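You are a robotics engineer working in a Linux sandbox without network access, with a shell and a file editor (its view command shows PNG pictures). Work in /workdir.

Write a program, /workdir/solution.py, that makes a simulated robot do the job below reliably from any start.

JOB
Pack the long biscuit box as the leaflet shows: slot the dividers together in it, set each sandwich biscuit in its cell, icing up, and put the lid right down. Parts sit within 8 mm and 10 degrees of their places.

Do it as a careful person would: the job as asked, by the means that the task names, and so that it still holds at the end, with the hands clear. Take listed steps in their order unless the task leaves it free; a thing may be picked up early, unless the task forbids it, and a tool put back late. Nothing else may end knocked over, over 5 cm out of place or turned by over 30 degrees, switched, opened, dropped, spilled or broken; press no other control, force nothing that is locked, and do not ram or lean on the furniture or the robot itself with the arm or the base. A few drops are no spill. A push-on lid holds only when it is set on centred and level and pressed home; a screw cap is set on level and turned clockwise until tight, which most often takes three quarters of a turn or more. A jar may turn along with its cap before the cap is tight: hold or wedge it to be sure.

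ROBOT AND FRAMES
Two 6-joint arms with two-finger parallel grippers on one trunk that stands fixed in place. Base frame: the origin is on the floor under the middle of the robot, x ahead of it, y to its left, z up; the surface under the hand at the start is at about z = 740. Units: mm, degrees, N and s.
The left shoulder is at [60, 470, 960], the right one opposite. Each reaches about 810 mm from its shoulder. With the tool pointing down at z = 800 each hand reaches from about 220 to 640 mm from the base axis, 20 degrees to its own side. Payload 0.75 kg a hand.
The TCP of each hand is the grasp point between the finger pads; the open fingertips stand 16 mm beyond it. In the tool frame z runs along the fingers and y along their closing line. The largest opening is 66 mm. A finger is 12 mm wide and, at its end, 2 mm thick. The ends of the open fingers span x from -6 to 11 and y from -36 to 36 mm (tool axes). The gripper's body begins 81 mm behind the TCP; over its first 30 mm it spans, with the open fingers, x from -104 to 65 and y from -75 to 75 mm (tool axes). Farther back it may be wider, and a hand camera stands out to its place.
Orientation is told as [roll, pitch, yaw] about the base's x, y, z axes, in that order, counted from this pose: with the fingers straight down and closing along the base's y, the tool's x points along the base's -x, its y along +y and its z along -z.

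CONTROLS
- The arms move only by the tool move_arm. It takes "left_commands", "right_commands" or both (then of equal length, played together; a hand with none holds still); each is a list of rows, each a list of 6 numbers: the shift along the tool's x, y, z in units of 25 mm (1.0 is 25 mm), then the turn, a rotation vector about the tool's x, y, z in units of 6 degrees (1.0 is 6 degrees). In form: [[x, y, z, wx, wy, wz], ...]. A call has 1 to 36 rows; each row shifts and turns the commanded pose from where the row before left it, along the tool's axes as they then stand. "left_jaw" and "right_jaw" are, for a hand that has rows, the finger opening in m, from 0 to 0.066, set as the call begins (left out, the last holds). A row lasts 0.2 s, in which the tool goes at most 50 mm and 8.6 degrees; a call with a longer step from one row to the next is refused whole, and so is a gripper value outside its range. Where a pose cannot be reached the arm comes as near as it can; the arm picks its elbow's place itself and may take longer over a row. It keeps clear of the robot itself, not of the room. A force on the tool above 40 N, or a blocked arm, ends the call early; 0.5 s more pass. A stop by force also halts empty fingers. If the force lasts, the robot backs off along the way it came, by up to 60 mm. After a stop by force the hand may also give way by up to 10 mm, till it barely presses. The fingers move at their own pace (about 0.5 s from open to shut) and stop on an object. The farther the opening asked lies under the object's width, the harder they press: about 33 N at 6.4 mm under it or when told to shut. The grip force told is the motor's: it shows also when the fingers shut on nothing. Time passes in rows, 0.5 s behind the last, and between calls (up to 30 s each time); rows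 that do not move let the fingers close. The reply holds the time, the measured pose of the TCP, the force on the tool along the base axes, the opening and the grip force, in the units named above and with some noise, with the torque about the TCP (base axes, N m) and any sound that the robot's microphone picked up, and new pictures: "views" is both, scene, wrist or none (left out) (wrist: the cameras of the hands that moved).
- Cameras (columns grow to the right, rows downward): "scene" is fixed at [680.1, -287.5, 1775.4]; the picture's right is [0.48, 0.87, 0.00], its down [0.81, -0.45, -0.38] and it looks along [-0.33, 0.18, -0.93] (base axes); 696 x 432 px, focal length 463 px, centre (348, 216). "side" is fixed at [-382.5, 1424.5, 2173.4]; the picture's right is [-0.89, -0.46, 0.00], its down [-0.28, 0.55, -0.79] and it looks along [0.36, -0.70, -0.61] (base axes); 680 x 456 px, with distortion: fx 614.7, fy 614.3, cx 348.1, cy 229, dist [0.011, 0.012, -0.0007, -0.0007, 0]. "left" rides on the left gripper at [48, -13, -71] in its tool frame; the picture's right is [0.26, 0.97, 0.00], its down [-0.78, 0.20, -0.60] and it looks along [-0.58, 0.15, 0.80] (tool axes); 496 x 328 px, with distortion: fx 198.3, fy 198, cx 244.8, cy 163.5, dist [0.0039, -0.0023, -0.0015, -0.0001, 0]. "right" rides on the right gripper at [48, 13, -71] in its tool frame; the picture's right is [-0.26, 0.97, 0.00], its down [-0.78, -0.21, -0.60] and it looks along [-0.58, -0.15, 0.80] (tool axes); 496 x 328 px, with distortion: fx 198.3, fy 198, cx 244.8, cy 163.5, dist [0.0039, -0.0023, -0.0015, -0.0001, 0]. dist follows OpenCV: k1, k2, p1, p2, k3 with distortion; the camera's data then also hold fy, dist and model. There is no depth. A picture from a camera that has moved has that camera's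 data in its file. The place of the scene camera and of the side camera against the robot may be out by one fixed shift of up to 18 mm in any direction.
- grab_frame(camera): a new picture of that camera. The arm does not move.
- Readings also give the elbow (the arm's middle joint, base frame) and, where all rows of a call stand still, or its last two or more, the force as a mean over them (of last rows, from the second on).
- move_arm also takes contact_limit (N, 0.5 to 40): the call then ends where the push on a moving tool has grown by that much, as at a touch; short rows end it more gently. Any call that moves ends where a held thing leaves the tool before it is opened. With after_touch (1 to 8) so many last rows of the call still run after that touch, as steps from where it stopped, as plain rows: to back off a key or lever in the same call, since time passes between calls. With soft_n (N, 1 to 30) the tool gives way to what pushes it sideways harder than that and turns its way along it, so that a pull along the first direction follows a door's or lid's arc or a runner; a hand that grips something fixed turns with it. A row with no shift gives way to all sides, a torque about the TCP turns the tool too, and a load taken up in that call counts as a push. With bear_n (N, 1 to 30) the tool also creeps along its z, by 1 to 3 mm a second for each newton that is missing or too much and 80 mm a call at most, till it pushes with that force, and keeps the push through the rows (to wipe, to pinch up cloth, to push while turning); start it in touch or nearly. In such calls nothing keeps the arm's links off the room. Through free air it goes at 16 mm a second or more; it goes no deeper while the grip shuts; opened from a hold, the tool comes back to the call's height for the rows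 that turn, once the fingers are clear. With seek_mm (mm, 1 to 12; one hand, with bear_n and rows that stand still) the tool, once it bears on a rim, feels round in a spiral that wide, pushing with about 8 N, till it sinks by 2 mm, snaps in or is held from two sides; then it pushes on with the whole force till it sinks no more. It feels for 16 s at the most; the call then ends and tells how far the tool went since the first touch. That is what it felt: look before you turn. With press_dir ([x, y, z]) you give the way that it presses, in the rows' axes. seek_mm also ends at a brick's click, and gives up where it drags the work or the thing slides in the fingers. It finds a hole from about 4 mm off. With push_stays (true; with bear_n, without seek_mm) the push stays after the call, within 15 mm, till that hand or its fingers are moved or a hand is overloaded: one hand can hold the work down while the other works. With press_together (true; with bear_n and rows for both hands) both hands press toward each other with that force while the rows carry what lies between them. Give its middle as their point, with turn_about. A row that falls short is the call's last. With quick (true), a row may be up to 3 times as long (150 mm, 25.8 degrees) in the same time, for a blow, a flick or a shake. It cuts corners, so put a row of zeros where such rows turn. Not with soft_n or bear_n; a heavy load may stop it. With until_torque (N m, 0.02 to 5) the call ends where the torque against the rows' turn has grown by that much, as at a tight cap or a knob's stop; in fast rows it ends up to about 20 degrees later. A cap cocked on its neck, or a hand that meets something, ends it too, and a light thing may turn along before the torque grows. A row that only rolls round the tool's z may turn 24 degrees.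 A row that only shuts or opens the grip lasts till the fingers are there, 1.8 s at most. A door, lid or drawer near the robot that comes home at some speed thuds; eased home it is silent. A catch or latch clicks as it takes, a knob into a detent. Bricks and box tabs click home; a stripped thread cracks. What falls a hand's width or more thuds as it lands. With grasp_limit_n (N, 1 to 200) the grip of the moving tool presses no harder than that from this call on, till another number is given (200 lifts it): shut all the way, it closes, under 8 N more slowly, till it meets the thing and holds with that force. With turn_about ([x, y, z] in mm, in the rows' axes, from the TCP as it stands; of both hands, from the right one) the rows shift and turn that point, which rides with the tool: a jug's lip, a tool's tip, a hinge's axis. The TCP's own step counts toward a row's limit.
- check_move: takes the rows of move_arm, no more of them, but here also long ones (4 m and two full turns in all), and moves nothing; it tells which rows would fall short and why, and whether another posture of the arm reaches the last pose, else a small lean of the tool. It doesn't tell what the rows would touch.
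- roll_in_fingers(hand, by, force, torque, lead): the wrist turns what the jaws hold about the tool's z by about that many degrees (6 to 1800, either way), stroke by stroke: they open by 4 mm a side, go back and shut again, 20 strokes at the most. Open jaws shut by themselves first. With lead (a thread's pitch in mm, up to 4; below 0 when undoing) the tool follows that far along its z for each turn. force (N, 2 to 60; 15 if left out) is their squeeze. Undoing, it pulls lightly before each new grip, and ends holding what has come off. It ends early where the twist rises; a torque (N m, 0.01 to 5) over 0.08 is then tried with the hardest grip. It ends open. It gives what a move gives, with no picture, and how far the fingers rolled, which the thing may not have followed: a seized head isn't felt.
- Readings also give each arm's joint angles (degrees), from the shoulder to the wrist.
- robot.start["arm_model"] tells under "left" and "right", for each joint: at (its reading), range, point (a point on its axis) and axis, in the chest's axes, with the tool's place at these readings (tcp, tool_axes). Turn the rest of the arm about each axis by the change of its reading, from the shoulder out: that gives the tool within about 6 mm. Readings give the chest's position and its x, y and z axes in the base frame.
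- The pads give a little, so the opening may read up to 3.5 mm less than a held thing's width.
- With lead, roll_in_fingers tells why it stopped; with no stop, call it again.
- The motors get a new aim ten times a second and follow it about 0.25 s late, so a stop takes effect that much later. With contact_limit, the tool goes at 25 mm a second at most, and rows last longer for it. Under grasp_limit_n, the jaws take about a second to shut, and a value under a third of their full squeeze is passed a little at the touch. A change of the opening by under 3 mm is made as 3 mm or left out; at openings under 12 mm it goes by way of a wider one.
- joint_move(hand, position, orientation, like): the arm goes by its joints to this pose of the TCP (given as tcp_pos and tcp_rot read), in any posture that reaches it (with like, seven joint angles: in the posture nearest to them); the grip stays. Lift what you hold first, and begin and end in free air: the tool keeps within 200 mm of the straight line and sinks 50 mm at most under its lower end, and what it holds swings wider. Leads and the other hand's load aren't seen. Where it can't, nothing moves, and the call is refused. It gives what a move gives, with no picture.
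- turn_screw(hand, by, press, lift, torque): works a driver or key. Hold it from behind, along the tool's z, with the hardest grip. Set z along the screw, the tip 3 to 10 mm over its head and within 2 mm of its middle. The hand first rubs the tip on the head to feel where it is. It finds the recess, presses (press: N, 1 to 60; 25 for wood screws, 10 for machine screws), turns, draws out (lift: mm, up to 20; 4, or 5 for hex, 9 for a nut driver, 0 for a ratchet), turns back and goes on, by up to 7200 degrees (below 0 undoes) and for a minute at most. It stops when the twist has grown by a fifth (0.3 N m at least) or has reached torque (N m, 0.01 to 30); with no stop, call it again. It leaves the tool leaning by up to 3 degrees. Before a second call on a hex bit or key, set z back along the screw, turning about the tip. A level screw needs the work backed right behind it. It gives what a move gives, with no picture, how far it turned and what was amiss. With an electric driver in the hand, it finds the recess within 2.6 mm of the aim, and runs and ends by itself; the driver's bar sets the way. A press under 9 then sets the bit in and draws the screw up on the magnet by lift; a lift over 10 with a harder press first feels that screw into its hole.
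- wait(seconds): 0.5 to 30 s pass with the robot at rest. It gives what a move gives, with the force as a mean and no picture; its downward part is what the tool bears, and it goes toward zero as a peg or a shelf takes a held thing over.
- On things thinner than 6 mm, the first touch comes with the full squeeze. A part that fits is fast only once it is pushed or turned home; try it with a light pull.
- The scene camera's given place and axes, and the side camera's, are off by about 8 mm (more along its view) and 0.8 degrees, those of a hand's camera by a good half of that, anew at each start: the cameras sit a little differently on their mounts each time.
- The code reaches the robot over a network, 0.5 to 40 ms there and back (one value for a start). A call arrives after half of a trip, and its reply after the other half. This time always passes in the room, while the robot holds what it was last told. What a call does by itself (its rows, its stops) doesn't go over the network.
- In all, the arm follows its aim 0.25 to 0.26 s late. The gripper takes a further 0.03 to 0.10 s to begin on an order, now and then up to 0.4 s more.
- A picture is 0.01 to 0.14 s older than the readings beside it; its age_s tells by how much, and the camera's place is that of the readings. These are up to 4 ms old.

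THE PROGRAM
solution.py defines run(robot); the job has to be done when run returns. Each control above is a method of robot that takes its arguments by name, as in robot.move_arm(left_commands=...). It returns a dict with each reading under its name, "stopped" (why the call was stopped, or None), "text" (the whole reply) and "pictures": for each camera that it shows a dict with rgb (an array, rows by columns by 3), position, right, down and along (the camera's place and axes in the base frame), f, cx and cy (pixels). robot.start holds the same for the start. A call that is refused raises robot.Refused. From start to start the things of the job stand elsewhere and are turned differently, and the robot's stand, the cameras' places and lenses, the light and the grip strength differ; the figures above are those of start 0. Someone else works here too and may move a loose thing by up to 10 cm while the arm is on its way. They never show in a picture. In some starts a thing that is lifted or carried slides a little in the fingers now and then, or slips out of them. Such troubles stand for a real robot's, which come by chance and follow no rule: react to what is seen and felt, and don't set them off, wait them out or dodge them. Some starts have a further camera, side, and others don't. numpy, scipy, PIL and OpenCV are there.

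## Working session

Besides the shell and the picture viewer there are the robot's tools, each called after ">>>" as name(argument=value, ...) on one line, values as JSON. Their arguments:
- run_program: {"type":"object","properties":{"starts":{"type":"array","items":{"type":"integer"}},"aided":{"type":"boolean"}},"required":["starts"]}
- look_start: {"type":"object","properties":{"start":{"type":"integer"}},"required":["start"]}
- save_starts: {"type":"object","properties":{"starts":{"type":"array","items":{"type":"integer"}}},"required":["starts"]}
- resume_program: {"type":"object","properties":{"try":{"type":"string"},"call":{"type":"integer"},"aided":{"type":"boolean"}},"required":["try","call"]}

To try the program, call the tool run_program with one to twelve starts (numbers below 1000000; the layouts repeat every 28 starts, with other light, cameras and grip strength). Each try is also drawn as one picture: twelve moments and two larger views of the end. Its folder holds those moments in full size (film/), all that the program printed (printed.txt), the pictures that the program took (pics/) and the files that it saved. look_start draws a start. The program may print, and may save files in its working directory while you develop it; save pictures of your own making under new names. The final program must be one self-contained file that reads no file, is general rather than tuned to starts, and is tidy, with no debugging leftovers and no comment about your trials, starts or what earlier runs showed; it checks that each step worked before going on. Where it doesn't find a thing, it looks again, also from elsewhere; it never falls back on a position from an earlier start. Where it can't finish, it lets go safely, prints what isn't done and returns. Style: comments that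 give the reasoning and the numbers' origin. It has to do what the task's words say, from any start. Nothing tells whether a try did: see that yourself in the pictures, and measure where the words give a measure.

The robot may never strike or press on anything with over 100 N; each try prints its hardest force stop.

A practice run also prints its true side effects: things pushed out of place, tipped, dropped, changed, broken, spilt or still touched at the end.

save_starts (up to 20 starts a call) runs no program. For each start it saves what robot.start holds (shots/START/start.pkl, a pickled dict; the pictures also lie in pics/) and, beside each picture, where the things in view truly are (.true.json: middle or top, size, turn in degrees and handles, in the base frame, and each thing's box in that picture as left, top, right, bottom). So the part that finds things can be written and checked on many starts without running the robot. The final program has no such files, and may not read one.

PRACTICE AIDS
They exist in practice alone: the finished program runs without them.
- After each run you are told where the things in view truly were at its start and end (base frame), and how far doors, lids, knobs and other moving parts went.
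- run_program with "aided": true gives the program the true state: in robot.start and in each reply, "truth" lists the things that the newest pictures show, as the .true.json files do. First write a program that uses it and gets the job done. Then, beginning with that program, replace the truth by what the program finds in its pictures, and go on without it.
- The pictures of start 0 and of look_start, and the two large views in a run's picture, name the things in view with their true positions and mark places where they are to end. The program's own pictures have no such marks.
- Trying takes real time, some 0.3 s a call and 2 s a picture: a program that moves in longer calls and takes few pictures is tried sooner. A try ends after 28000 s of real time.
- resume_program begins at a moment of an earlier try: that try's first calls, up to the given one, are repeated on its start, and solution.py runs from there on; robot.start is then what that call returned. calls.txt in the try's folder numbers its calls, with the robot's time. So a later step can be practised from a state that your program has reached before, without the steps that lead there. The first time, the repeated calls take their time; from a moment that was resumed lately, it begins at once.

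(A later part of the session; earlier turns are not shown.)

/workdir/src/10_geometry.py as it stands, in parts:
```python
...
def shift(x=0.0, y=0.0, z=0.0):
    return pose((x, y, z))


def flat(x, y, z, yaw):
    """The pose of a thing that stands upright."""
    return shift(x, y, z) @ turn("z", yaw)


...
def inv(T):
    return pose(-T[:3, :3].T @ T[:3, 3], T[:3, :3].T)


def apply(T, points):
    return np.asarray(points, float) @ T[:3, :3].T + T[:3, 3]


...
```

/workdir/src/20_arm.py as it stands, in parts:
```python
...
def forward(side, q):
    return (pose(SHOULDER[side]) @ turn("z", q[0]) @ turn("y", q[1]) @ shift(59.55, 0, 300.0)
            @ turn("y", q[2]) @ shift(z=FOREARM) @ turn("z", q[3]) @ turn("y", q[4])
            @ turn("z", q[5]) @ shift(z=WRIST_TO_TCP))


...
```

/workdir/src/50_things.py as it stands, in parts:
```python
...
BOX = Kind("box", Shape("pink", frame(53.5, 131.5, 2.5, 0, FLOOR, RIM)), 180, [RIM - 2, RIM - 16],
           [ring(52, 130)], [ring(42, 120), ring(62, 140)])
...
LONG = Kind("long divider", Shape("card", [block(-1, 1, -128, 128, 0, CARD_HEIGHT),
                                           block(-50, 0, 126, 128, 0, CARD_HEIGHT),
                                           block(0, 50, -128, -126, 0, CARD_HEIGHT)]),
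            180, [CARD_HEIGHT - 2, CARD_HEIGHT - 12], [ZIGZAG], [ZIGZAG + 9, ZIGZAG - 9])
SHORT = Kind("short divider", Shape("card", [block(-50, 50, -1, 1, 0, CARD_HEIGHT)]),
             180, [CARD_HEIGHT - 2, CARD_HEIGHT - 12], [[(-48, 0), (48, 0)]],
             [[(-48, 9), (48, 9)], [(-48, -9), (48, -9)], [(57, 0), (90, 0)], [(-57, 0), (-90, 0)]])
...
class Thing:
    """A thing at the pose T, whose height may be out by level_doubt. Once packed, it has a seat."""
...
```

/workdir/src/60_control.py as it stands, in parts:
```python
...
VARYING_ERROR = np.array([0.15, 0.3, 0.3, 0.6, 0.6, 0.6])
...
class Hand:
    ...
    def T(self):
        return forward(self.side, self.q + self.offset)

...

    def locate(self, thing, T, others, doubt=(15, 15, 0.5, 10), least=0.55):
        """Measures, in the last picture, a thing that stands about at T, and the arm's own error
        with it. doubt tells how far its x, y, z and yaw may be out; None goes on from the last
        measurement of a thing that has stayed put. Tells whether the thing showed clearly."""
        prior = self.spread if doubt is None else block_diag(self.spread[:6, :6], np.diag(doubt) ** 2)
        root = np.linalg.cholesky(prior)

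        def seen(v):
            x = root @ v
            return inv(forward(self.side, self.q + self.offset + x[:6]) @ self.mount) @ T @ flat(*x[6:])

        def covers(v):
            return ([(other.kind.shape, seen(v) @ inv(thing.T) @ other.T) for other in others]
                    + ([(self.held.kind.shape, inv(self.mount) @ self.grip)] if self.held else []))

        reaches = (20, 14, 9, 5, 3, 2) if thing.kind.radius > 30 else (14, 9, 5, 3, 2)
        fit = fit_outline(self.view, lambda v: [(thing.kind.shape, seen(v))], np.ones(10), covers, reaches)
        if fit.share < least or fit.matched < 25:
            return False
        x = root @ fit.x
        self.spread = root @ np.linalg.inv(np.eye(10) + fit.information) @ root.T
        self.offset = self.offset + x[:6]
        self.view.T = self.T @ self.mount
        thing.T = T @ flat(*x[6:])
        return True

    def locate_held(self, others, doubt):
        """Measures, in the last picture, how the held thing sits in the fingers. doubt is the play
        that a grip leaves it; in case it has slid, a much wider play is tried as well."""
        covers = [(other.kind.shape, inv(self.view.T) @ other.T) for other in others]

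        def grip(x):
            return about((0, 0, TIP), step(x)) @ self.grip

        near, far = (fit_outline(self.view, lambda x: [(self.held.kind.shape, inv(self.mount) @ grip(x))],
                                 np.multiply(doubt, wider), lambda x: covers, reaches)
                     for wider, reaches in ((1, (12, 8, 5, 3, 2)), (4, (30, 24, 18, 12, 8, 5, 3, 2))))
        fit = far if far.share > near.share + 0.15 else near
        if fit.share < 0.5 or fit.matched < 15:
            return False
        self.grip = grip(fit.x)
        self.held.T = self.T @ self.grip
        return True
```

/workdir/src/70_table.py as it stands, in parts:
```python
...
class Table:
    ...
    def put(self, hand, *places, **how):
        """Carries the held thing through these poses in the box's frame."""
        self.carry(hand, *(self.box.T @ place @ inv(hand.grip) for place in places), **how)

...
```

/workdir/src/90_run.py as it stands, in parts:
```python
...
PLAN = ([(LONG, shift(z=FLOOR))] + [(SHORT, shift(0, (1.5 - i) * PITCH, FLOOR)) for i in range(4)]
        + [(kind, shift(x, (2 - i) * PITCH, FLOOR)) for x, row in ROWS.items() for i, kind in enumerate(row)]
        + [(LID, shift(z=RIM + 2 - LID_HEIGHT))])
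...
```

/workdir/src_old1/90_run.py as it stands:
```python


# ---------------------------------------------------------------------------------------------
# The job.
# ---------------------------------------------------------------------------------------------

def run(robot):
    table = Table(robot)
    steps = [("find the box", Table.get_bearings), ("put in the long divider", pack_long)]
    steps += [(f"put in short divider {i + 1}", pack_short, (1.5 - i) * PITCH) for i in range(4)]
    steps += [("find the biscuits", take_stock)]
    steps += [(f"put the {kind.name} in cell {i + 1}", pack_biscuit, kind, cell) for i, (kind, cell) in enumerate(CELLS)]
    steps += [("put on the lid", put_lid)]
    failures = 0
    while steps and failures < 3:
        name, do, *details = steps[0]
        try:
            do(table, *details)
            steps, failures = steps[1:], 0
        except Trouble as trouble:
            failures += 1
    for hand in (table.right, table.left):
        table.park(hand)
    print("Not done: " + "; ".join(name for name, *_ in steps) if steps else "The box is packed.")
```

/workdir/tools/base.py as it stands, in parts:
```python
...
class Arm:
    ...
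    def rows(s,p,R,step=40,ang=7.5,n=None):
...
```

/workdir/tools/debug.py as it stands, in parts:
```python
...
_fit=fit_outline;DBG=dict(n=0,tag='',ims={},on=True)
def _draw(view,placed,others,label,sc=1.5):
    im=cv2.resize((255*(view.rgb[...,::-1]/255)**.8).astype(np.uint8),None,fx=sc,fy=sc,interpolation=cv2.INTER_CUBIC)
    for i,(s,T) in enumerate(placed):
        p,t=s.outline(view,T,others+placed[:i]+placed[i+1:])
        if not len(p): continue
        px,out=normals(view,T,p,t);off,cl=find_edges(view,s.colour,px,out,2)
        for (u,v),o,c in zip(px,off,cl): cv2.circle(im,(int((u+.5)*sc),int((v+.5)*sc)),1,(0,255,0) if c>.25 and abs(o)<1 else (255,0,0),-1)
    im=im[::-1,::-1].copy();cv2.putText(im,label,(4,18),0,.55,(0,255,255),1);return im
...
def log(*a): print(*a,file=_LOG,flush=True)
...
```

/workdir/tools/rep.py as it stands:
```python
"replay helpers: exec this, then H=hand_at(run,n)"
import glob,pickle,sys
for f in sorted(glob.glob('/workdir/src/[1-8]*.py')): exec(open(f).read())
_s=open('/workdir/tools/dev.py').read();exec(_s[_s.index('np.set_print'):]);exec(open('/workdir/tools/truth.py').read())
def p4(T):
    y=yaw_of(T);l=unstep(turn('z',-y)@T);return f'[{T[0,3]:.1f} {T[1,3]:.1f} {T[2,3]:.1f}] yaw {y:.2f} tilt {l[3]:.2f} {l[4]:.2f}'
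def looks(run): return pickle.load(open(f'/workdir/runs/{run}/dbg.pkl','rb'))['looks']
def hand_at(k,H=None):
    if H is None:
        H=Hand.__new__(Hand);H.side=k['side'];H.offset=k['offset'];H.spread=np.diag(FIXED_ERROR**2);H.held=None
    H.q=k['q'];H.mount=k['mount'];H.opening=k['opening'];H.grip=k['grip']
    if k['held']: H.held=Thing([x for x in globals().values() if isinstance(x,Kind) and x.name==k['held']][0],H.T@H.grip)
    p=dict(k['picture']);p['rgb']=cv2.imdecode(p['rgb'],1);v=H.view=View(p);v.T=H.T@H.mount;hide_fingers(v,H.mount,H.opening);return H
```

View /workdir/v/a.png

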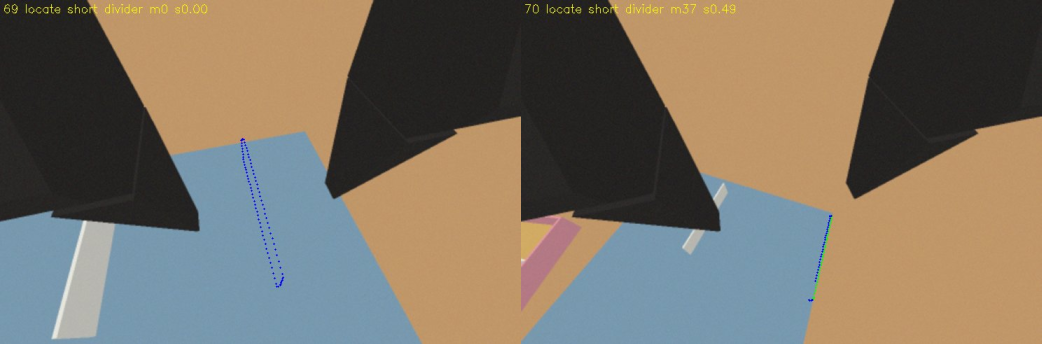

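```bash
cd /workdir && sed -n '94,112p' runs/mock19/log.txt | cut -c1-120; grep -n '^shut' runs/mock19/log.txt | head -6
```

```text
   fit 27 measure long divider m170 s1.00 pic 20 [ 0.05 -1.3   0.15 -0.   -0.04 -0.13]
   fit 28 measure long divider m159 s0.83 pic 20 [-0.53 -4.65 -2.66 -2.45 -0.92 -0.43]
   MEASURED long divider [0.1 -1.3 0.2] yaw -0.13 tilt -0.00 -0.04
      mv r by [  56.27 -231.64  146.27] err [-0.22 -0.22  0.61] str 384 sag [ 0.01 -1.07 -0.39 -0.04 -0.12 -0.03]
look 21 right t=93.1 open 66.0 [392.4 -454.2 935.9] yaw -0.24 tilt 0.32 -0.39
   fit 29 locate short divider m73 s0.97 pic 21 
      -> short divider [405.0 -486.5 746.0] yaw -13.10 tilt 0.00 0.00 off [ 0.09  0.27 -0.1   1.69 -1.86 -2.17]
   fit 30 locate short divider m85 s1.00 pic 21 
      -> short divider [427.7 -388.6 746.0] yaw -13.01 tilt 0.00 0.00 off [ 0.09  0.27 -0.09  1.79 -1.84 -2.18]
   fit 31 locate short divider m86 s1.00 pic 21 
      -> short divider [392.4 -535.3 746.0] yaw -13.06 tilt 0.00 0.00 off [ 0.09  0.28 -0.07  1.71 -1.84 -2.18]
   fit 32 locate short divider m86 s1.00 pic 21 
      -> short divider [392.4 -535.6 746.0] yaw -13.04 tilt 0.00 0.00 off [ 0.09  0.28 -0.07  1.66 -1.85 -2.18]
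      mv r by [  -7.88  -27.57 -143.53] err [-0.87  0.06 -1.11] str 329 sag [ 0.   -1.17 -0.4  -0.04 -0.15  0.04]
look 22 right t=95.5 open 66.0 [383.8 -481.9 791.5] yaw -13.11 tilt -0.04 0.28
   fit 33 locate short divider m86 s0.99 pic 22 
      -> short divider [406.1 -486.3 746.0] yaw -12.88 tilt 0.00 0.00 off [ 0.09  0.33 -0.03  1.71 -1.78 -2.16]
      mv r by [  2.59   0.17 -14.51] err [-0.91 -0.19 -0.38] str 328 sag [ 0.02 -1.16 -0.47 -0.02 -0.13  0.06]
      mv r by [  0.91   0.19 -15.62] err [ 0.57 -0.23  0.83] str 327 sag [ 0.03 -1.09 -0.45 -0.01 -0.14  0.04]
59:shut right 1.0 5.0 [309.2 -330.3 759.3] yaw -118.51 tilt -0.11 -0.10
113:shut right 1.0 5.0 [386.5 -482.0 761.0] yaw -12.91 tilt 0.00 -0.03
147:shut right 1.0 5.0 [408.4 -384.1 760.3] yaw -12.69 tilt -0.05 0.11
181:shut right 1.0 5.0 [374.4 -531.4 760.2] yaw -13.01 tilt -0.06 0.05
231:shut right 1.0 5.0 [395.9 -433.4 760.2] yaw -12.82 tilt -0.01 0.16
303:shut right 32.5 5.0 [289.3 96.9 754.7] yaw 49.28 tilt -0.02 -13.83
```

```bash
cd /workdir && python3 - <<'EOF'
p='/workdir/src/60_control.py';s=open(p).read()
a=s.index("    def locate(self");b=s.index("    def locate_held")
s=s[:a]+'''    def locate(self, thing, T, others, doubt, least):
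        """Measures, in the last picture, a thing that stands about at T, and the arm's own error
        with it. doubt tells how far its x, y, z and yaw may be out; None goes on from the last
        measurement of a thing that has stayed put. Tells whether the least share of it showed."""
        prior = self.spread if doubt is None else block_diag(self.spread[:6, :6], np.diag(doubt) ** 2)
        root = np.linalg.cholesky(prior)
        # Close up, the box's own walls may not fix its place along them; the dividers in it do.
        cards = [other for other in others if thing.kind is BOX and other.seat is not None and other.kind in (LONG, SHORT)]

        def seen(v, things):
            x = root @ v
            U = inv(forward(self.side, self.q + self.offset + x[:6]) @ self.mount) @ T @ flat(*x[6:]) @ inv(thing.T)
            return [(other.kind.shape, U @ other.T) for other in things]

        def covers(v):
            return (seen(v, [other for other in others if other not in cards])
                    + ([(self.held.kind.shape, inv(self.mount) @ self.grip)] if self.held else []))

        reaches = (20, 14, 9, 5, 3, 2) if thing.kind.radius > 30 and (doubt is None or doubt[0] > 5) else (14, 9, 5, 3, 2)
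        fit = fit_outline(self.view, lambda v: seen(v, [thing] + cards), np.ones(10), covers, reaches)
        if fit.share < least or fit.matched < 25:
            return False
        x = root @ fit.x
        self.spread = root @ np.linalg.inv(np.eye(10) + fit.information) @ root.T
        self.offset = self.offset + x[:6]
        self.view.T = self.T @ self.mount
        thing.T = T @ flat(*x[6:])
        return True

'''+s[b:]
open(p,'w').write(s)
EOF
cat > tools/t21.py <<'EOF'
# replay box fits in a packed run with perturbed start poses
exec(open('/workdir/tools/rep.py').read())
import re,copy
exec(open('/workdir/src/90_run.py').read())
run='019_start1';L=looks(run);log=open(f'/workdir/runs/{run}/log.txt').read().split('\n')
rng=np.random.default_rng(0);pic=0;n=0;rows=[]
for l in log:
    m=re.match(r'look (\d+)',l)
    if m: pic=int(m.group(1))
    m=re.match(r'\s+-> box \[(\S+) (\S+) (\S+)\] yaw (\S+).*off \[(.*)\]',l)
    if m: rows.append((pic,n,flat(*map(float,m.groups()[:4])),np.array(m.group(5).split(),float)))
    if 'MEASURED' in l: n+=1
for pic,n,B,off in rows:
    if n<1: continue
    k=L[pic-1];n+=(k['held'] is None)*(pic<int(sys.argv[2]) if len(sys.argv)>2 else 1)
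    out=''
    for use in (0,1):
      for doubt in ((15,15,.5,10),(3,3,.5,1.5)):
        res=[];rng=np.random.default_rng(pic)
        for t in range(3):
            H=hand_at(k);H.offset=off;H.spread=np.diag((VARYING_ERROR*1.2)**2);H=hand_at(k,H)
            box=Thing(BOX,B@flat(*(rng.normal(size=4)*(3.5,3.5,0,1))));parts=[]
            for kind,seat in PLAN[:min(n,15)]:
                p=Thing(kind,box.T@seat);p.seat=seat if use else None;parts.append(p)
            F=[];f0=fit_outline
            def ff(*a,**k): F.append(f0(*a,**k));return F[-1]
            fit_outline=ff;ok=H.locate(box,box.T,parts,doubt,0.);fit_outline=f0
            ref=inv(B)@forward(k['side'],k['q']+off)@shift(z=40);res.append(np.r_[apply(inv(box.T)@H.T,(0,0,40))[:2]-ref[:2,3],F[-1].share])
        res=np.array(res);out+=' | %5.1f %5.1f +-%3.1f s%.2f'%(*res[:,:2].mean(0),res[:,:2].std(0).max(),res[:,2].min())
    print(pic,n,(k['held'] or '-')[:5].ljust(5),out)
EOF
python3 tools/t21.py
```

```text
19 1 short  |  -0.0   0.0 +-0.0 s0.87 |  -0.0  -0.0 +-0.3 s0.85 |  -0.4  -1.2 +-0.0 s0.89 |  -0.4  -1.1 +-0.2 s0.86
20 1 short  |  -0.0  -0.1 +-0.0 s0.82 |  -0.1  -0.2 +-0.2 s0.82 |  -0.6  -1.3 +-0.0 s0.84 |  -0.6  -1.3 +-0.1 s0.83
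21 1 short  |   0.0  -0.1 +-0.0 s0.82 |   0.0  -0.1 +-0.1 s0.83 |  -0.1  -0.1 +-0.0 s0.84 |  -0.1  -0.1 +-0.0 s0.84
23 2 -      |  -0.0  -0.0 +-0.0 s0.75 |   0.1   0.1 +-0.3 s0.72 |  -0.4  -0.3 +-0.0 s0.79 |  -0.3  -0.3 +-0.0 s0.78
25 2 short  |   0.0  -0.1 +-0.0 s0.88 |  -0.0  -1.2 +-1.1 s0.87 |  -0.0  -0.7 +-0.0 s0.73 |  -0.0  -0.9 +-0.2 s0.73
26 2 short  |   0.0  -0.1 +-0.0 s0.88 |   0.1   0.5 +-1.1 s0.87 |  -0.1  -0.7 +-0.0 s0.74 |  -0.1  -0.5 +-0.3 s0.72
27 2 short  |  -0.0  -0.0 +-0.0 s0.81 |   0.0   0.3 +-0.6 s0.80 |  -0.0  -0.1 +-0.0 s0.74 |  -0.0  -0.1 +-0.1 s0.73
29 3 -      |   0.0  -0.0 +-0.0 s0.86 |   0.0   0.0 +-0.1 s0.85 |   0.0  -0.2 +-0.0 s0.84 |   0.0  -0.2 +-0.0 s0.84
31 3 short  |   0.0  -0.0 +-0.0 s0.92 |   0.0   0.0 +-0.1 s0.91 |   0.0   0.3 +-0.0 s0.86 |   0.0   0.3 +-0.0 s0.86
32 3 short  |  -0.0  -0.2 +-0.0 s0.88 |  -0.1   0.7 +-0.8 s0.85 |  -0.2   1.8 +-0.0 s0.81 |  -0.2   1.8 +-0.0 s0.81
34 4 -      |  -0.0   0.2 +-0.0 s0.92 |  -0.0   0.5 +-0.3 s0.92 |  -0.0   1.4 +-0.0 s0.85 |  -0.0   1.4 +-0.0 s0.85
36 4 short  |  -0.0   0.0 +-0.0 s0.93 |  -0.0   0.0 +-0.1 s0.91 |  -0.2   0.6 +-0.0 s0.83 |  -0.2   0.5 +-0.0 s0.82
37 4 short  |   0.1  -0.1 +-0.1 s0.96 |   0.1  -0.3 +-0.3 s0.95 |  -0.0   0.9 +-0.0 s0.79 |  -0.0   0.8 +-0.1 s0.79
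39 5 -      |  -0.0  -0.1 +-0.0 s0.85 |  -0.0  -0.1 +-0.1 s0.85 |  -0.0   2.0 +-0.0 s0.68 |  -0.0   1.8 +-0.0 s0.70
44 5 heart  |  -0.0   0.0 +-0.1 s0.80 |  -0.1  -0.0 +-0.0 s0.79 |  -0.1  -0.2 +-0.0 s0.74 |  -0.1  -0.2 +-0.0 s0.72
45 5 heart  |  -0.0  -0.4 +-0.4 s0.88 |  -0.0  -0.4 +-0.5 s0.88 |  -0.1  -1.1 +-0.0 s0.79 |  -0.1  -1.1 +-0.0 s0.79
47 6 -      |   0.1  -0.1 +-0.0 s0.81 |   0.1  -0.1 +-0.0 s0.80 |  -0.1   0.0 +-0.0 s0.64 |  -0.1   0.0 +-0.0 s0.62
49 6 flowe  |  -0.2  -0.2 +-0.1 s0.90 |  -0.1  -0.1 +-0.7 s0.86 |   0.1   0.6 +-0.0 s0.67 |   0.1   0.6 +-0.1 s0.64
51 7 -      |  -0.0   0.0 +-0.0 s0.97 |   0.3   0.4 +-0.1 s0.95 |   0.2   0.2 +-0.0 s0.74 |   0.2   0.3 +-0.0 s0.74
54 7 round  |  -0.0  -0.1 +-0.0 s0.86 |  -0.0  -0.2 +-0.5 s0.83 |   0.1  -2.6 +-0.0 s0.68 |   0.1  -2.6 +-0.1 s0.67
56 8 -      |   0.0   0.1 +-0.0 s0.79 |   0.1   0.1 +-0.4 s0.80 |  -0.1  -3.3 +-0.0 s0.66 |  -0.1  -3.3 +-0.0 s0.66
58 8 heart  |  -0.3   0.2 +-0.0 s0.90 |   0.1   0.0 +-0.1 s0.91 |   2.8  -5.1 +-0.0 s0.80 |   2.7  -5.1 +-0.0 s0.80
60 9 -      |   0.1  -0.0 +-0.0 s0.66 |   0.5  -0.4 +-0.4 s0.69 |   2.9  -5.2 +-0.0 s0.62 |   2.7  -5.1 +-0.0 s0.59
67 9 flowe  |  -0.0  -0.0 +-0.0 s0.87 |  -0.3   0.1 +-0.5 s0.82 |  -0.3   0.1 +-0.0 s0.61 |  -0.3   0.1 +-0.1 s0.60
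68 9 flowe  |   0.0   0.0 +-0.0 s0.85 |  -1.2   0.8 +-1.0 s0.77 |  -0.3   0.1 +-0.0 s0.60 |  -0.3   0.1 +-0.1 s0.58
70 10 -      |   0.0   0.0 +-0.0 s0.82 |  -0.4   0.4 +-0.6 s0.75 |  -0.8  -0.1 +-0.0 s0.61 |  -1.0   0.4 +-0.4 s0.58
72 10 flowe  |  -0.0   0.1 +-0.0 s0.80 |  -0.0   0.1 +-0.1 s0.81 |   0.0   0.0 +-0.0 s0.69 |   0.1   0.1 +-0.1 s0.68
73 10 flowe  |  -0.0  -0.0 +-0.0 s0.82 |   0.0  -0.0 +-0.1 s0.82 |   0.1  -0.1 +-0.0 s0.71 |   0.1  -0.1 +-0.1 s0.69
75 11 -      |   0.1   0.0 +-0.0 s0.87 |   0.0   0.0 +-0.0 s0.86 |   0.0   0.0 +-0.0 s0.67 |   0.0   0.0 +-0.1 s0.67
77 11 heart  |  -0.1   0.1 +-0.0 s0.95 |  -0.1   0.1 +-0.0 s0.95 |  -0.1   0.1 +-0.0 s0.74 |  -0.1   0.1 +-0.0 s0.75
79 12 -      |  -0.0  -0.1 +-0.0 s0.81 |  -0.0  -0.0 +-0.1 s0.83 |  -0.4  -1.0 +-0.0 s0.57 |  -0.3  -1.0 +-0.2 s0.50
82 12 round  |  -0.0   0.1 +-0.0 s0.86 |  -0.0   0.0 +-0.1 s0.86 |  -0.1  -0.8 +-0.0 s0.64 |  -0.1  -0.8 +-0.1 s0.63
83 12 round  |  -0.0   0.1 +-0.0 s0.83 |  -0.0   0.0 +-0.2 s0.82 |   0.0  -0.9 +-0.0 s0.67 |   0.0  -0.9 +-0.1 s0.65
85 13 -      |   0.0   0.0 +-0.0 s0.78 |   0.0   0.2 +-0.3 s0.78 |  -0.2  -0.7 +-0.0 s0.66 |  -0.2  -0.7 +-0.0 s0.67
87 13 flowe  |  -0.1  -1.1 +-1.3 s0.84 |  -0.2  -1.1 +-1.2 s0.87 |  -0.2  -1.2 +-0.0 s0.61 |  -0.2  -1.2 +-0.1 s0.61
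88 13 flowe  |  -0.0  -0.1 +-0.0 s0.88 |  -0.0   0.1 +-0.5 s0.86 |  -0.0   1.6 +-0.0 s0.55 |  -0.1   1.6 +-0.1 s0.54
90 14 -      |   0.0   0.1 +-0.0 s0.69 |   0.0   0.2 +-0.2 s0.67 |  -0.2   0.6 +-0.0 s0.73 |  -0.2   0.6 +-0.0 s0.72
94 14 heart  |   0.1  -0.1 +-0.0 s0.91 |   0.1  -0.0 +-0.3 s0.91 |   0.1   1.1 +-0.0 s0.57 |   0.1   1.1 +-0.1 s0.56
96 15 -      |  -0.0  -0.0 +-0.0 s0.79 |  -0.0  -0.1 +-0.3 s0.78 |  -0.1  -0.4 +-0.0 s0.52 |  -0.1  -0.7 +-0.6 s0.50
```

```bash
cd /workdir && cat > tools/t22.py <<'EOF'
exec(open('/workdir/tools/t21.py').read().split('for pic,n,B,off in rows')[0])
d=open('/workdir/tools/debug.py').read();exec(d[d.index('def _draw'):d.index('_LOG=')])
ims=[]
for pic,n,B,off in rows:
    if str(pic) not in sys.argv[1:]: continue
    k=L[pic-1];n+=(k['held'] is None)
    H=hand_at(k);H.offset=off;H.spread=np.diag((VARYING_ERROR*1.2)**2);H=hand_at(k,H)
    box=Thing(BOX,B);parts=[]
    for kind,seat in PLAN[:min(n,15)]:
        p=Thing(kind,box.T@seat);p.seat=seat;parts.append(p)
    f0=fit_outline
    def ff(view,place,sigma,others,reaches):
        f=f0(view,place,sigma,others,reaches);ims.append(_draw(view,place(f.x),others(f.x),f'{pic} {f.matched} {f.share:.2f}',1.6));return f
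    fit_outline=ff;H.locate(box,box.T,parts,(15,15,.5,10),0.);fit_outline=f0
cv2.imwrite('/workdir/v/a.png',np.vstack([np.hstack(ims[i:i+2]) for i in range(0,len(ims),2)]))
EOF
python3 tools/t22.py 49 58 88 96
```

```text
(no output)
```

View /workdir/v/a.png

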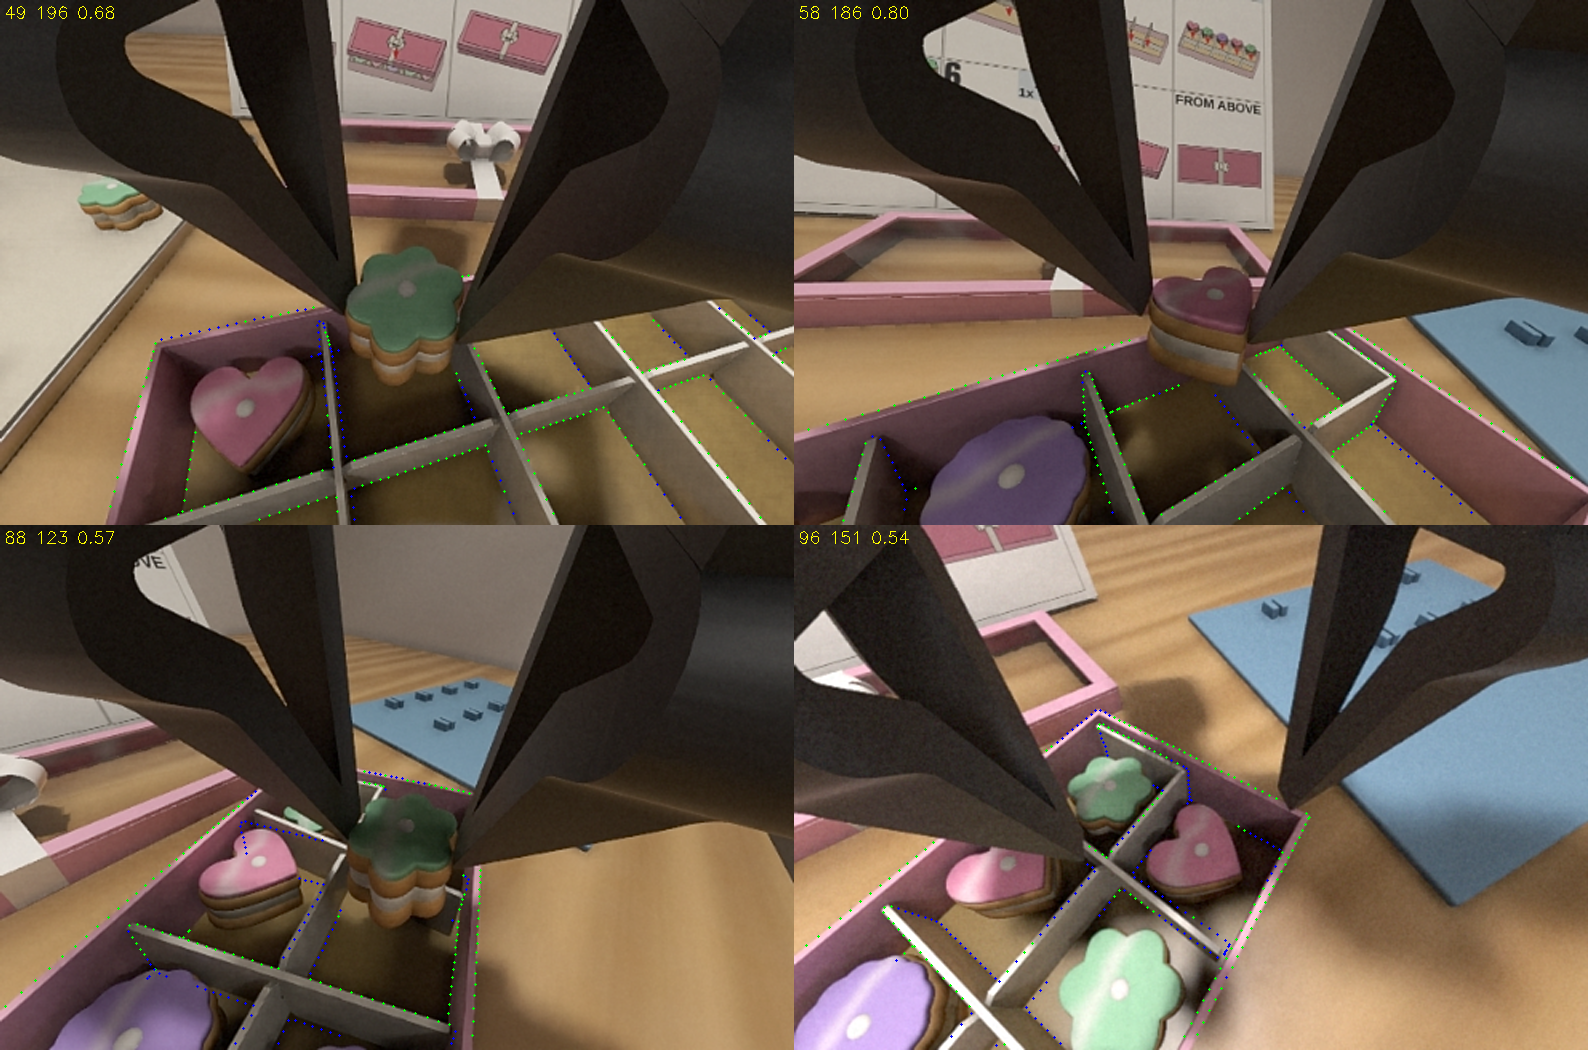

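```bash
cd /workdir && wc -l src/*.py && cat src/10_geometry.py src/20_arm.py src/30_vision.py
```

```text
   87 src/10_geometry.py
   35 src/20_arm.py
  264 src/30_vision.py
   51 src/40_hand.py
  119 src/50_things.py
  232 src/60_control.py
  297 src/70_table.py
  282 src/80_job.py
   66 src/90_run.py
 1433 total
import itertools

import cv2
import numpy as np
from scipy.linalg import block_diag
from scipy.spatial import ConvexHull
from scipy.spatial.transform import Rotation

# ---------------------------------------------------------------------------------------------
# Poses are 4 x 4 matrices, lengths are in mm and angles in degrees.
# ---------------------------------------------------------------------------------------------

TABLE = 740.0


def pose(position=(0, 0, 0), rotation=None):
    T = np.eye(4)
    T[:3, 3] = position
    if rotation is not None:
        T[:3, :3] = rotation
    return T


def turn(axis, degrees):
    """A turn about the axis 'x', 'y' or 'z'."""
    c, s = np.cos(np.radians(degrees)), np.sin(np.radians(degrees))
    i, j = {"x": (1, 2), "y": (2, 0), "z": (0, 1)}[axis]
    T = np.eye(4)
    T[i, i], T[i, j], T[j, i], T[j, j] = c, -s, s, c
    return T


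def shift(x=0.0, y=0.0, z=0.0):
    return pose((x, y, z))


def flat(x, y, z, yaw):
    """The pose of a thing that stands upright."""
    return shift(x, y, z) @ turn("z", yaw)


def step(v):
    """A shift v[:3] together with a rotation vector v[3:]."""
    return pose(v[:3], cv2.Rodrigues(np.radians(np.array(v[3:], float)))[0])


def about(point, T):
    """The turn T, made about a point."""
    return pose(point) @ T @ inv(pose(point))


def unstep(T):
    return np.r_[T[:3, 3], Rotation.from_matrix(T[:3, :3]).as_rotvec(degrees=True)]


def inv(T):
    return pose(-T[:3, :3].T @ T[:3, 3], T[:3, :3].T)


def apply(T, points):
    return np.asarray(points, float) @ T[:3, :3].T + T[:3, 3]


def yaw_of(T):
    return np.degrees(np.arctan2(T[1, 0] - T[0, 1], T[0, 0] + T[1, 1]))


def tilt_of(T):
    return np.degrees(np.arccos(np.clip(T[2, 2], -1, 1)))


def wrap(angle, period=360.0):
    return (angle + period / 2) % period - period / 2


def norm(v):
    return np.linalg.norm(v, axis=-1)


def apart(A, B):
    """The distance between two poses as seen from above."""
    return norm(A[:2, 3] - B[:2, 3])


# Fingers straight down and closing along y, the hand's camera on the robot's side.
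DOWN = np.diag([-1.0, 1.0, -1.0, 1.0])

# ---------------------------------------------------------------------------------------------
# The arm, from robot.start["arm_model"]: waist, shoulder, elbow and a three-axis wrist.
# ---------------------------------------------------------------------------------------------

SHOULDER = {"left": np.array([60.0, 470.0, 960.0]), "right": np.array([60.0, -470.0, 960.0])}
UPPER_ARM = np.hypot(59.55, 300.0)
ELBOW_CRANK = np.degrees(np.arctan2(59.55, 300.0))
FOREARM = 300.0
WRIST_TO_TCP = 199.8


def forward(side, q):
    return (pose(SHOULDER[side]) @ turn("z", q[0]) @ turn("y", q[1]) @ shift(59.55, 0, 300.0)
            @ turn("y", q[2]) @ shift(z=FOREARM) @ turn("z", q[3]) @ turn("y", q[4])
            @ turn("z", q[5]) @ shift(z=WRIST_TO_TCP))


def stretch(side, T):
    """The distance from the shoulder to the wrist; the arm is straight at 606."""
    return norm(T[:3, 3] - WRIST_TO_TCP * T[:3, 2] - SHOULDER[side])


def joints(side, T):
    """The joint angles for a tool pose, elbow up; beyond reach, those of the straight arm."""
    wrist = T[:3, 3] - WRIST_TO_TCP * T[:3, 2] - SHOULDER[side]
    d = np.clip(norm(wrist), 100.0, UPPER_ARM + FOREARM - 0.01)
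    waist = np.degrees(np.arctan2(wrist[1], wrist[0]))
    lean = np.degrees(np.arctan2(norm(wrist[:2]), wrist[2]))
    upper = lean - np.degrees(np.arccos((UPPER_ARM ** 2 + d * d - FOREARM ** 2) / (2 * UPPER_ARM * d)))
    fore = lean + np.degrees(np.arccos((FOREARM ** 2 + d * d - UPPER_ARM ** 2) / (2 * FOREARM * d)))
    M = (turn("z", waist) @ turn("y", fore)).T @ T
    hand = np.degrees([np.arctan2(M[1, 2], M[0, 2]), np.arccos(np.clip(M[2, 2], -1, 1)),
                       np.arctan2(M[2, 1], -M[2, 0])])
    return np.r_[waist, upper - ELBOW_CRANK, fore - upper + ELBOW_CRANK, hand]

# ---------------------------------------------------------------------------------------------
# Seeing: a thing is located by laying its model's outline on the colour edges in a picture.
# ---------------------------------------------------------------------------------------------


def ramp(value, low, high):
    return np.clip((value - low) / (high - low), 0, 1)


def colour_share(rgb, colour):
    """How surely (0 to 1) each pixel has this colour.

    Log ratios of the channels don't change with shade. In (log R/G, log B/G) the materials lie
    at: pink card (0.45, 0.08), wood (0.3, -0.45), gold floor (0.27, -0.65), white card (0, -0.05),
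    mat (-0.28, 0.16), green icing (-0.3, -0.2), lilac icing (0.15, 0.33), rose icing (0.42, 0.15).
    """
    lit = rgb.max(axis=-1)
    if colour == "dark":
        return 1 - ramp(np.log(lit + 4), np.log(35), np.log(130))
    red = np.log((rgb[..., 0] + 4) / (rgb[..., 1] + 4))
    blue = np.log((rgb[..., 2] + 4) / (rgb[..., 1] + 4))
    if colour == "pink":
        return ramp(red + blue, -0.05, 0.4) * ramp(red - blue, -0.05, 0.1)
    if colour == "rose":
        return ramp(red + 1.5 * blue, -0.05, 0.45) * ramp(red - blue, -0.05, 0.1)
    if colour == "lilac":
        return ramp(blue + 0.6 * red, 0.02, 0.3) * ramp(red - blue, 0.12, -0.04)
    if colour == "green":
        return ramp(-red - 0.25 * blue, -0.03, 0.25) * ramp(blue, 0.08, -0.02)
    if colour == "wood":
        return ramp(blue, -0.12, -0.28) * ramp(red, 0.0, 0.1)
    # White card; its shaded faces pick up some colour from the gold floor or from the mat.
    return (ramp(red - blue, 0.7, 0.3) * ramp(red - blue, -0.35, -0.05) * ramp(red + blue, 0.35, 0.1)
            * ramp(lit, 20, 50))


class View:
    """One picture, its lens, and the pose T of the camera."""

    def __init__(self, picture):
        self.rgb = np.asarray(picture["rgb"], np.float32)
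        self.smooth = cv2.GaussianBlur(self.rgb, (0, 0), 0.6)
        self.size = np.array(self.rgb.shape[1::-1])
        self.f = np.array([picture["f"], picture.get("fy", picture["f"])], float)
        self.centre = np.array([picture["cx"], picture["cy"]], float) - 0.5
        self.dist = np.array(picture.get("dist", np.zeros(5)), float)
        axes = np.array([picture["right"], picture["down"], picture["along"]], float).T
        self.T = pose(picture["position"], Rotation.from_matrix(axes).as_matrix())
        self.hidden = np.zeros(self.rgb.shape[:2], np.float32)
        self.shares = {}

    def bend(self, xy):
        k1, k2, p1, p2, k3 = self.dist
        x, y = xy[..., 0], xy[..., 1]
        r2 = np.minimum(x * x + y * y, 4.0)
        radial = r2 * (k1 + r2 * (k2 + r2 * k3))
        return np.stack([x * radial + 2 * p1 * x * y + p2 * (r2 + 2 * x * x),
                         y * radial + 2 * p2 * x * y + p1 * (r2 + 2 * y * y)], axis=-1)

    def project(self, points):
        """Pixels of points given in the camera's frame; those behind it land far outside."""
        xy = np.clip(points[..., :2] / np.maximum(points[..., 2:], 1.0), -30, 30)
        pixels = (xy + self.bend(xy)) * self.f + self.centre
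        return np.where(points[..., 2:] > 1.0, pixels, -9999.0)

    def rays(self, pixels):
        xy = (np.asarray(pixels, float) - self.centre) / self.f
        xy = xy - self.bend(xy)
        return np.concatenate([xy, np.ones_like(xy[..., :1])], axis=-1)

    def pixels(self, points):
        return self.project(apply(inv(self.T), points))

    def on_level(self, pixels, z):
        """Where the rays through these pixels meet the level z."""
        rays = self.rays(pixels) @ self.T[:3, :3].T
        return self.T[:3, 3] + rays * (z - self.T[2, 3]) / np.minimum(rays[..., 2:], -1e-3)

    def share(self, colour):
        if colour not in self.shares:
            self.shares[colour] = colour_share(self.smooth, colour).astype(np.float32)
        return self.shares[colour]

    def shows(self, pixels, margin=2):
        inside = ((pixels > margin) & (pixels < self.size - 1 - margin)).all(axis=-1)
        return inside & (sample(self.hidden, pixels) < 0.01)


def sample(image, pixels):
    """Bilinear samples of an image at any array of pixels."""
    spots = np.asarray(pixels, np.float32).reshape(-1, 2)
    grid = np.zeros((len(spots) // 1024 + 1, 1024, 2), np.float32)
    grid.reshape(-1, 2)[:len(spots)] = spots
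    values = cv2.remap(image, grid, None, cv2.INTER_LINEAR, borderMode=cv2.BORDER_REPLICATE)
    values = values.reshape((-1,) + image.shape[2:])[:len(spots)]
    return values.reshape(np.shape(pixels)[:-1] + image.shape[2:])


def block(x0, x1, y0, y1, z0, z1):
    return np.array(list(itertools.product((x0, x1), (y0, y1), (z0, z1))), float)


class Shape:
    """A union of convex solids of one colour, with points and tangents along its sharp edges.
    Its trimmings are further solids, which only block the view."""

    def __init__(self, colour, solids, trimmings=(), spacing=3.0):
        self.colour = colour
        self.corners = np.vstack(solids)
        self.planes = [np.unique(ConvexHull(corners).equations.round(5), axis=0) for corners in (*solids, *trimmings)]
        points, tangents = [], []
        for corners in solids:
            hull = ConvexHull(corners)
            for face, others in enumerate(hull.neighbors):
                for k, other in enumerate(others):
                    if face < other and hull.equations[face, :3] @ hull.equations[other, :3] < 0.99:
                        a, b = corners[np.delete(hull.simplices[face], k)]
                        count = max(1, int(norm(b - a) / spacing))
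                        points += [a + (b - a) * (i + 0.5) / count for i in range(count)]
                        tangents += [(b - a) / norm(b - a)] * count
        self.points, self.tangents = np.array(points), np.array(tangents)

    def depth(self, T, rays):
        """The depth at which each of a camera's rays hits the shape posed at T before it."""
        eye, rays = inv(T)[:3, 3], rays @ T[:3, :3]
        nearest = np.full(len(rays), np.inf)
        for planes in self.planes:
            rate = planes[:, :3] @ rays.T
            rate[np.abs(rate) < 1e-9] = 1e-9
            reach = -(planes[:, :3] @ eye + planes[:, 3])[:, None] / rate
            enters = np.where(rate < 0, reach, -np.inf).max(axis=0)
            leaves = np.where(rate > 0, reach, np.inf).min(axis=0)
            nearest = np.where((enters < leaves) & (enters > 0), np.minimum(enters, nearest), nearest)
        return nearest

    def outline(self, view, T, others=()):
        """Edge points where the shape stands out against another colour in this view.

        T and the poses in others, a list of (shape, pose), are in the camera's frame. Each
        tangent is signed so that normals() points away from the shape.
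        """
        keep = view.shows(view.project(apply(T, self.points)))
        points, tangents = self.points[keep], self.tangents[keep]
        pixels, out = normals(view, T, points, tangents)
        depth = apply(T, points)[:, 2]
        beside = [view.rays(pixels + side * 0.3 * out) for side in (1, -1)]
        own = [self.depth(T, rays) for rays in beside]
        sign = np.where(own[0] > own[1], 1.0, -1.0)
        keep = (np.minimum(*own) > depth - 4) & (np.minimum(*own) < depth + 4) & (np.maximum(*own) > depth + 4)
        points, tangents = points[keep], (tangents * sign[:, None])[keep]
        return self.in_the_clear(view, T, points, tangents, others)

    def in_the_clear(self, view, T, points, tangents, others):
        """Drops the points that something covers or that lie before the shape's own colour."""
        pixels, out = normals(view, T, points, tangents)
        depth = apply(T, points)[:, 2]
        keep = view.shows(pixels)
        outside, inside = view.rays(pixels + 2.0 * out), view.rays(pixels - 1.0 * out)
        behind = self.depth(T, outside) if self.planes else np.full(len(points), np.inf)
        alike = np.isfinite(behind)
        for shape, U in others:
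            hit = shape.depth(U, outside)
            keep &= np.minimum(hit, shape.depth(U, inside)) > depth - 3
            alike = np.where(hit < behind, {shape.colour, self.colour} in ({self.colour}, {"pink", "rose"}), alike)
            behind = np.minimum(hit, behind)
        keep &= ~alike
        return points[keep], tangents[keep]


def normals(view, T, points, tangents):
    pixels = view.project(apply(T, points))
    along = view.project(apply(T, points + 0.2 * tangents)) - pixels
    along /= np.maximum(norm(along), 1e-9)[:, None]
    return pixels, np.stack([along[:, 1], -along[:, 0]], axis=-1)


def find_edges(view, colour, pixels, out, reach):
    """How far along each normal the colour ends (pixels), and how clearly (0 to 1)."""
    t = np.arange(-reach - 3, reach + 3.01, 0.5)
    along = out[:, ::-1] * (-1, 1)
    spots = (pixels[:, None, None] + t[:, None, None] * out[:, None, None]
             + np.array([-1.0, 0.0, 1.0])[:, None] * along[:, None, None])
    share = sample(view.share(colour), spots).mean(axis=2)
    free = view.shows(spots[:, :, 1], 0)
    drop = (share[:, 3:-9] - share[:, 9:-3]) * free[:, 3:-9] * free[:, 9:-3]
    best = (drop * (1 - 0.4 * (t[6:-6] / reach) ** 2)).argmax(axis=1)
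    rows = np.arange(len(pixels))
    clear = drop[rows, best]
    # The colour share leans toward the brighter side of an edge; the steepest change of the
    # raw colour nearby doesn't.
    rgb = sample(view.rgb, spots).mean(axis=2)
    near = rgb[rows[:, None], best[:, None] + np.arange(1, 12)]
    change = near[:, 2:4].mean(axis=1) - near[:, 7:9].mean(axis=1)
    slope = ((near[:, :-2] - near[:, 2:]) * change[:, None]).sum(axis=2)
    peak = slope[:, 1:-1].argmax(axis=1) + 1
    a, b, c = (slope[rows, peak + k] for k in (-1, 0, 1))
    fine = np.clip(0.5 * (a - c) / np.minimum(a - 2 * b + c, -1e-6), -0.7, 0.7)
    return t[best + 6] + 0.5 * (peak - 4 + fine), clear


class Fit:
    """The outcome of fit_outline."""

    def __init__(self, x, information, matched, expected):
        self.x, self.information = x, information
        self.matched, self.share = matched, matched / max(expected, 1)


def fit_outline(view, place, sigma, others=lambda x: [], reaches=(12, 6, 3, 2), start=None):
    """Finds the parameters x that lay the outlines of place(x) on the picture's edges.

    place(x) lists (shape, pose in the camera's frame), and others(x) what else may be in the
    way; x is expected within sigma of zero.
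    The search narrows through reaches (pixels), and stray edges are weighted out.
    """
    sigma = np.asarray(sigma, float)
    x = np.zeros(len(sigma)) if start is None else np.array(start, float)
    information, matched, expected = np.zeros((len(x), len(x))), 0, 0
    for reach in reaches:
        placed = place(x)
        found, expected = [], 0
        for i, (shape, T) in enumerate(placed):
            points, tangents = shape.outline(view, T, others(x) + placed[:i] + placed[i + 1:])
            pixels, out = normals(view, T, points, tangents)
            offset, clear = find_edges(view, shape.colour, pixels, out, reach)
            good = clear > 0.25
            found.append((points[good], out[good], (pixels + offset[:, None] * out)[good], clear[good]))
            expected += len(points)
        trust = np.concatenate([f[3] for f in found])
        if len(trust) < 6:
            return Fit(x, information * 0, 0, expected)

        def misses(v):
            return np.concatenate([((view.project(apply(T, points)) - edge) * out).sum(axis=1)
                                   for (_, T), (points, out, edge, _) in zip(place(v), found)])

        for scale in (reach / 2, reach / 4, reach / 6):
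            miss = misses(x)
            J = np.stack([(misses(x + 0.01 * e) - miss) / 0.01 for e in np.eye(len(x))], axis=1)
            # Neighbouring points share their errors, so each counts as if it were 1 px uncertain.
            weight = trust / (1 + (miss / max(scale, 0.5)) ** 2) ** 2
            information = J.T @ (J * weight[:, None])
            x = x - np.linalg.solve(information + np.diag(sigma ** -2.0),
                                    J.T @ (weight * miss) + x / sigma ** 2)
        matched = int((np.abs(misses(x)) < 1.0).sum())
    return Fit(x, information, matched, expected)


class Contour(Shape):
    """A shape whose outline is given point by point, each with a point inside the shape."""

    def __init__(self, colour, solid, points, tangents, insides):
        super().__init__(colour, [solid], spacing=100.0)
        self.points, self.tangents, self.insides = points, tangents, insides

    def outline(self, view, T, others=()):
        pixels, out = normals(view, T, self.points, self.tangents)
        away = ((pixels - view.project(apply(T, self.insides))) * out).sum(axis=1)
        depth = apply(T, self.points)[:, 2]
        keep = view.shows(pixels)
        for shape, U in others:
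            keep &= shape.depth(U, view.rays(pixels)) > depth - 3
        return self.points[keep], (self.tangents * np.sign(away)[:, None])[keep]
```

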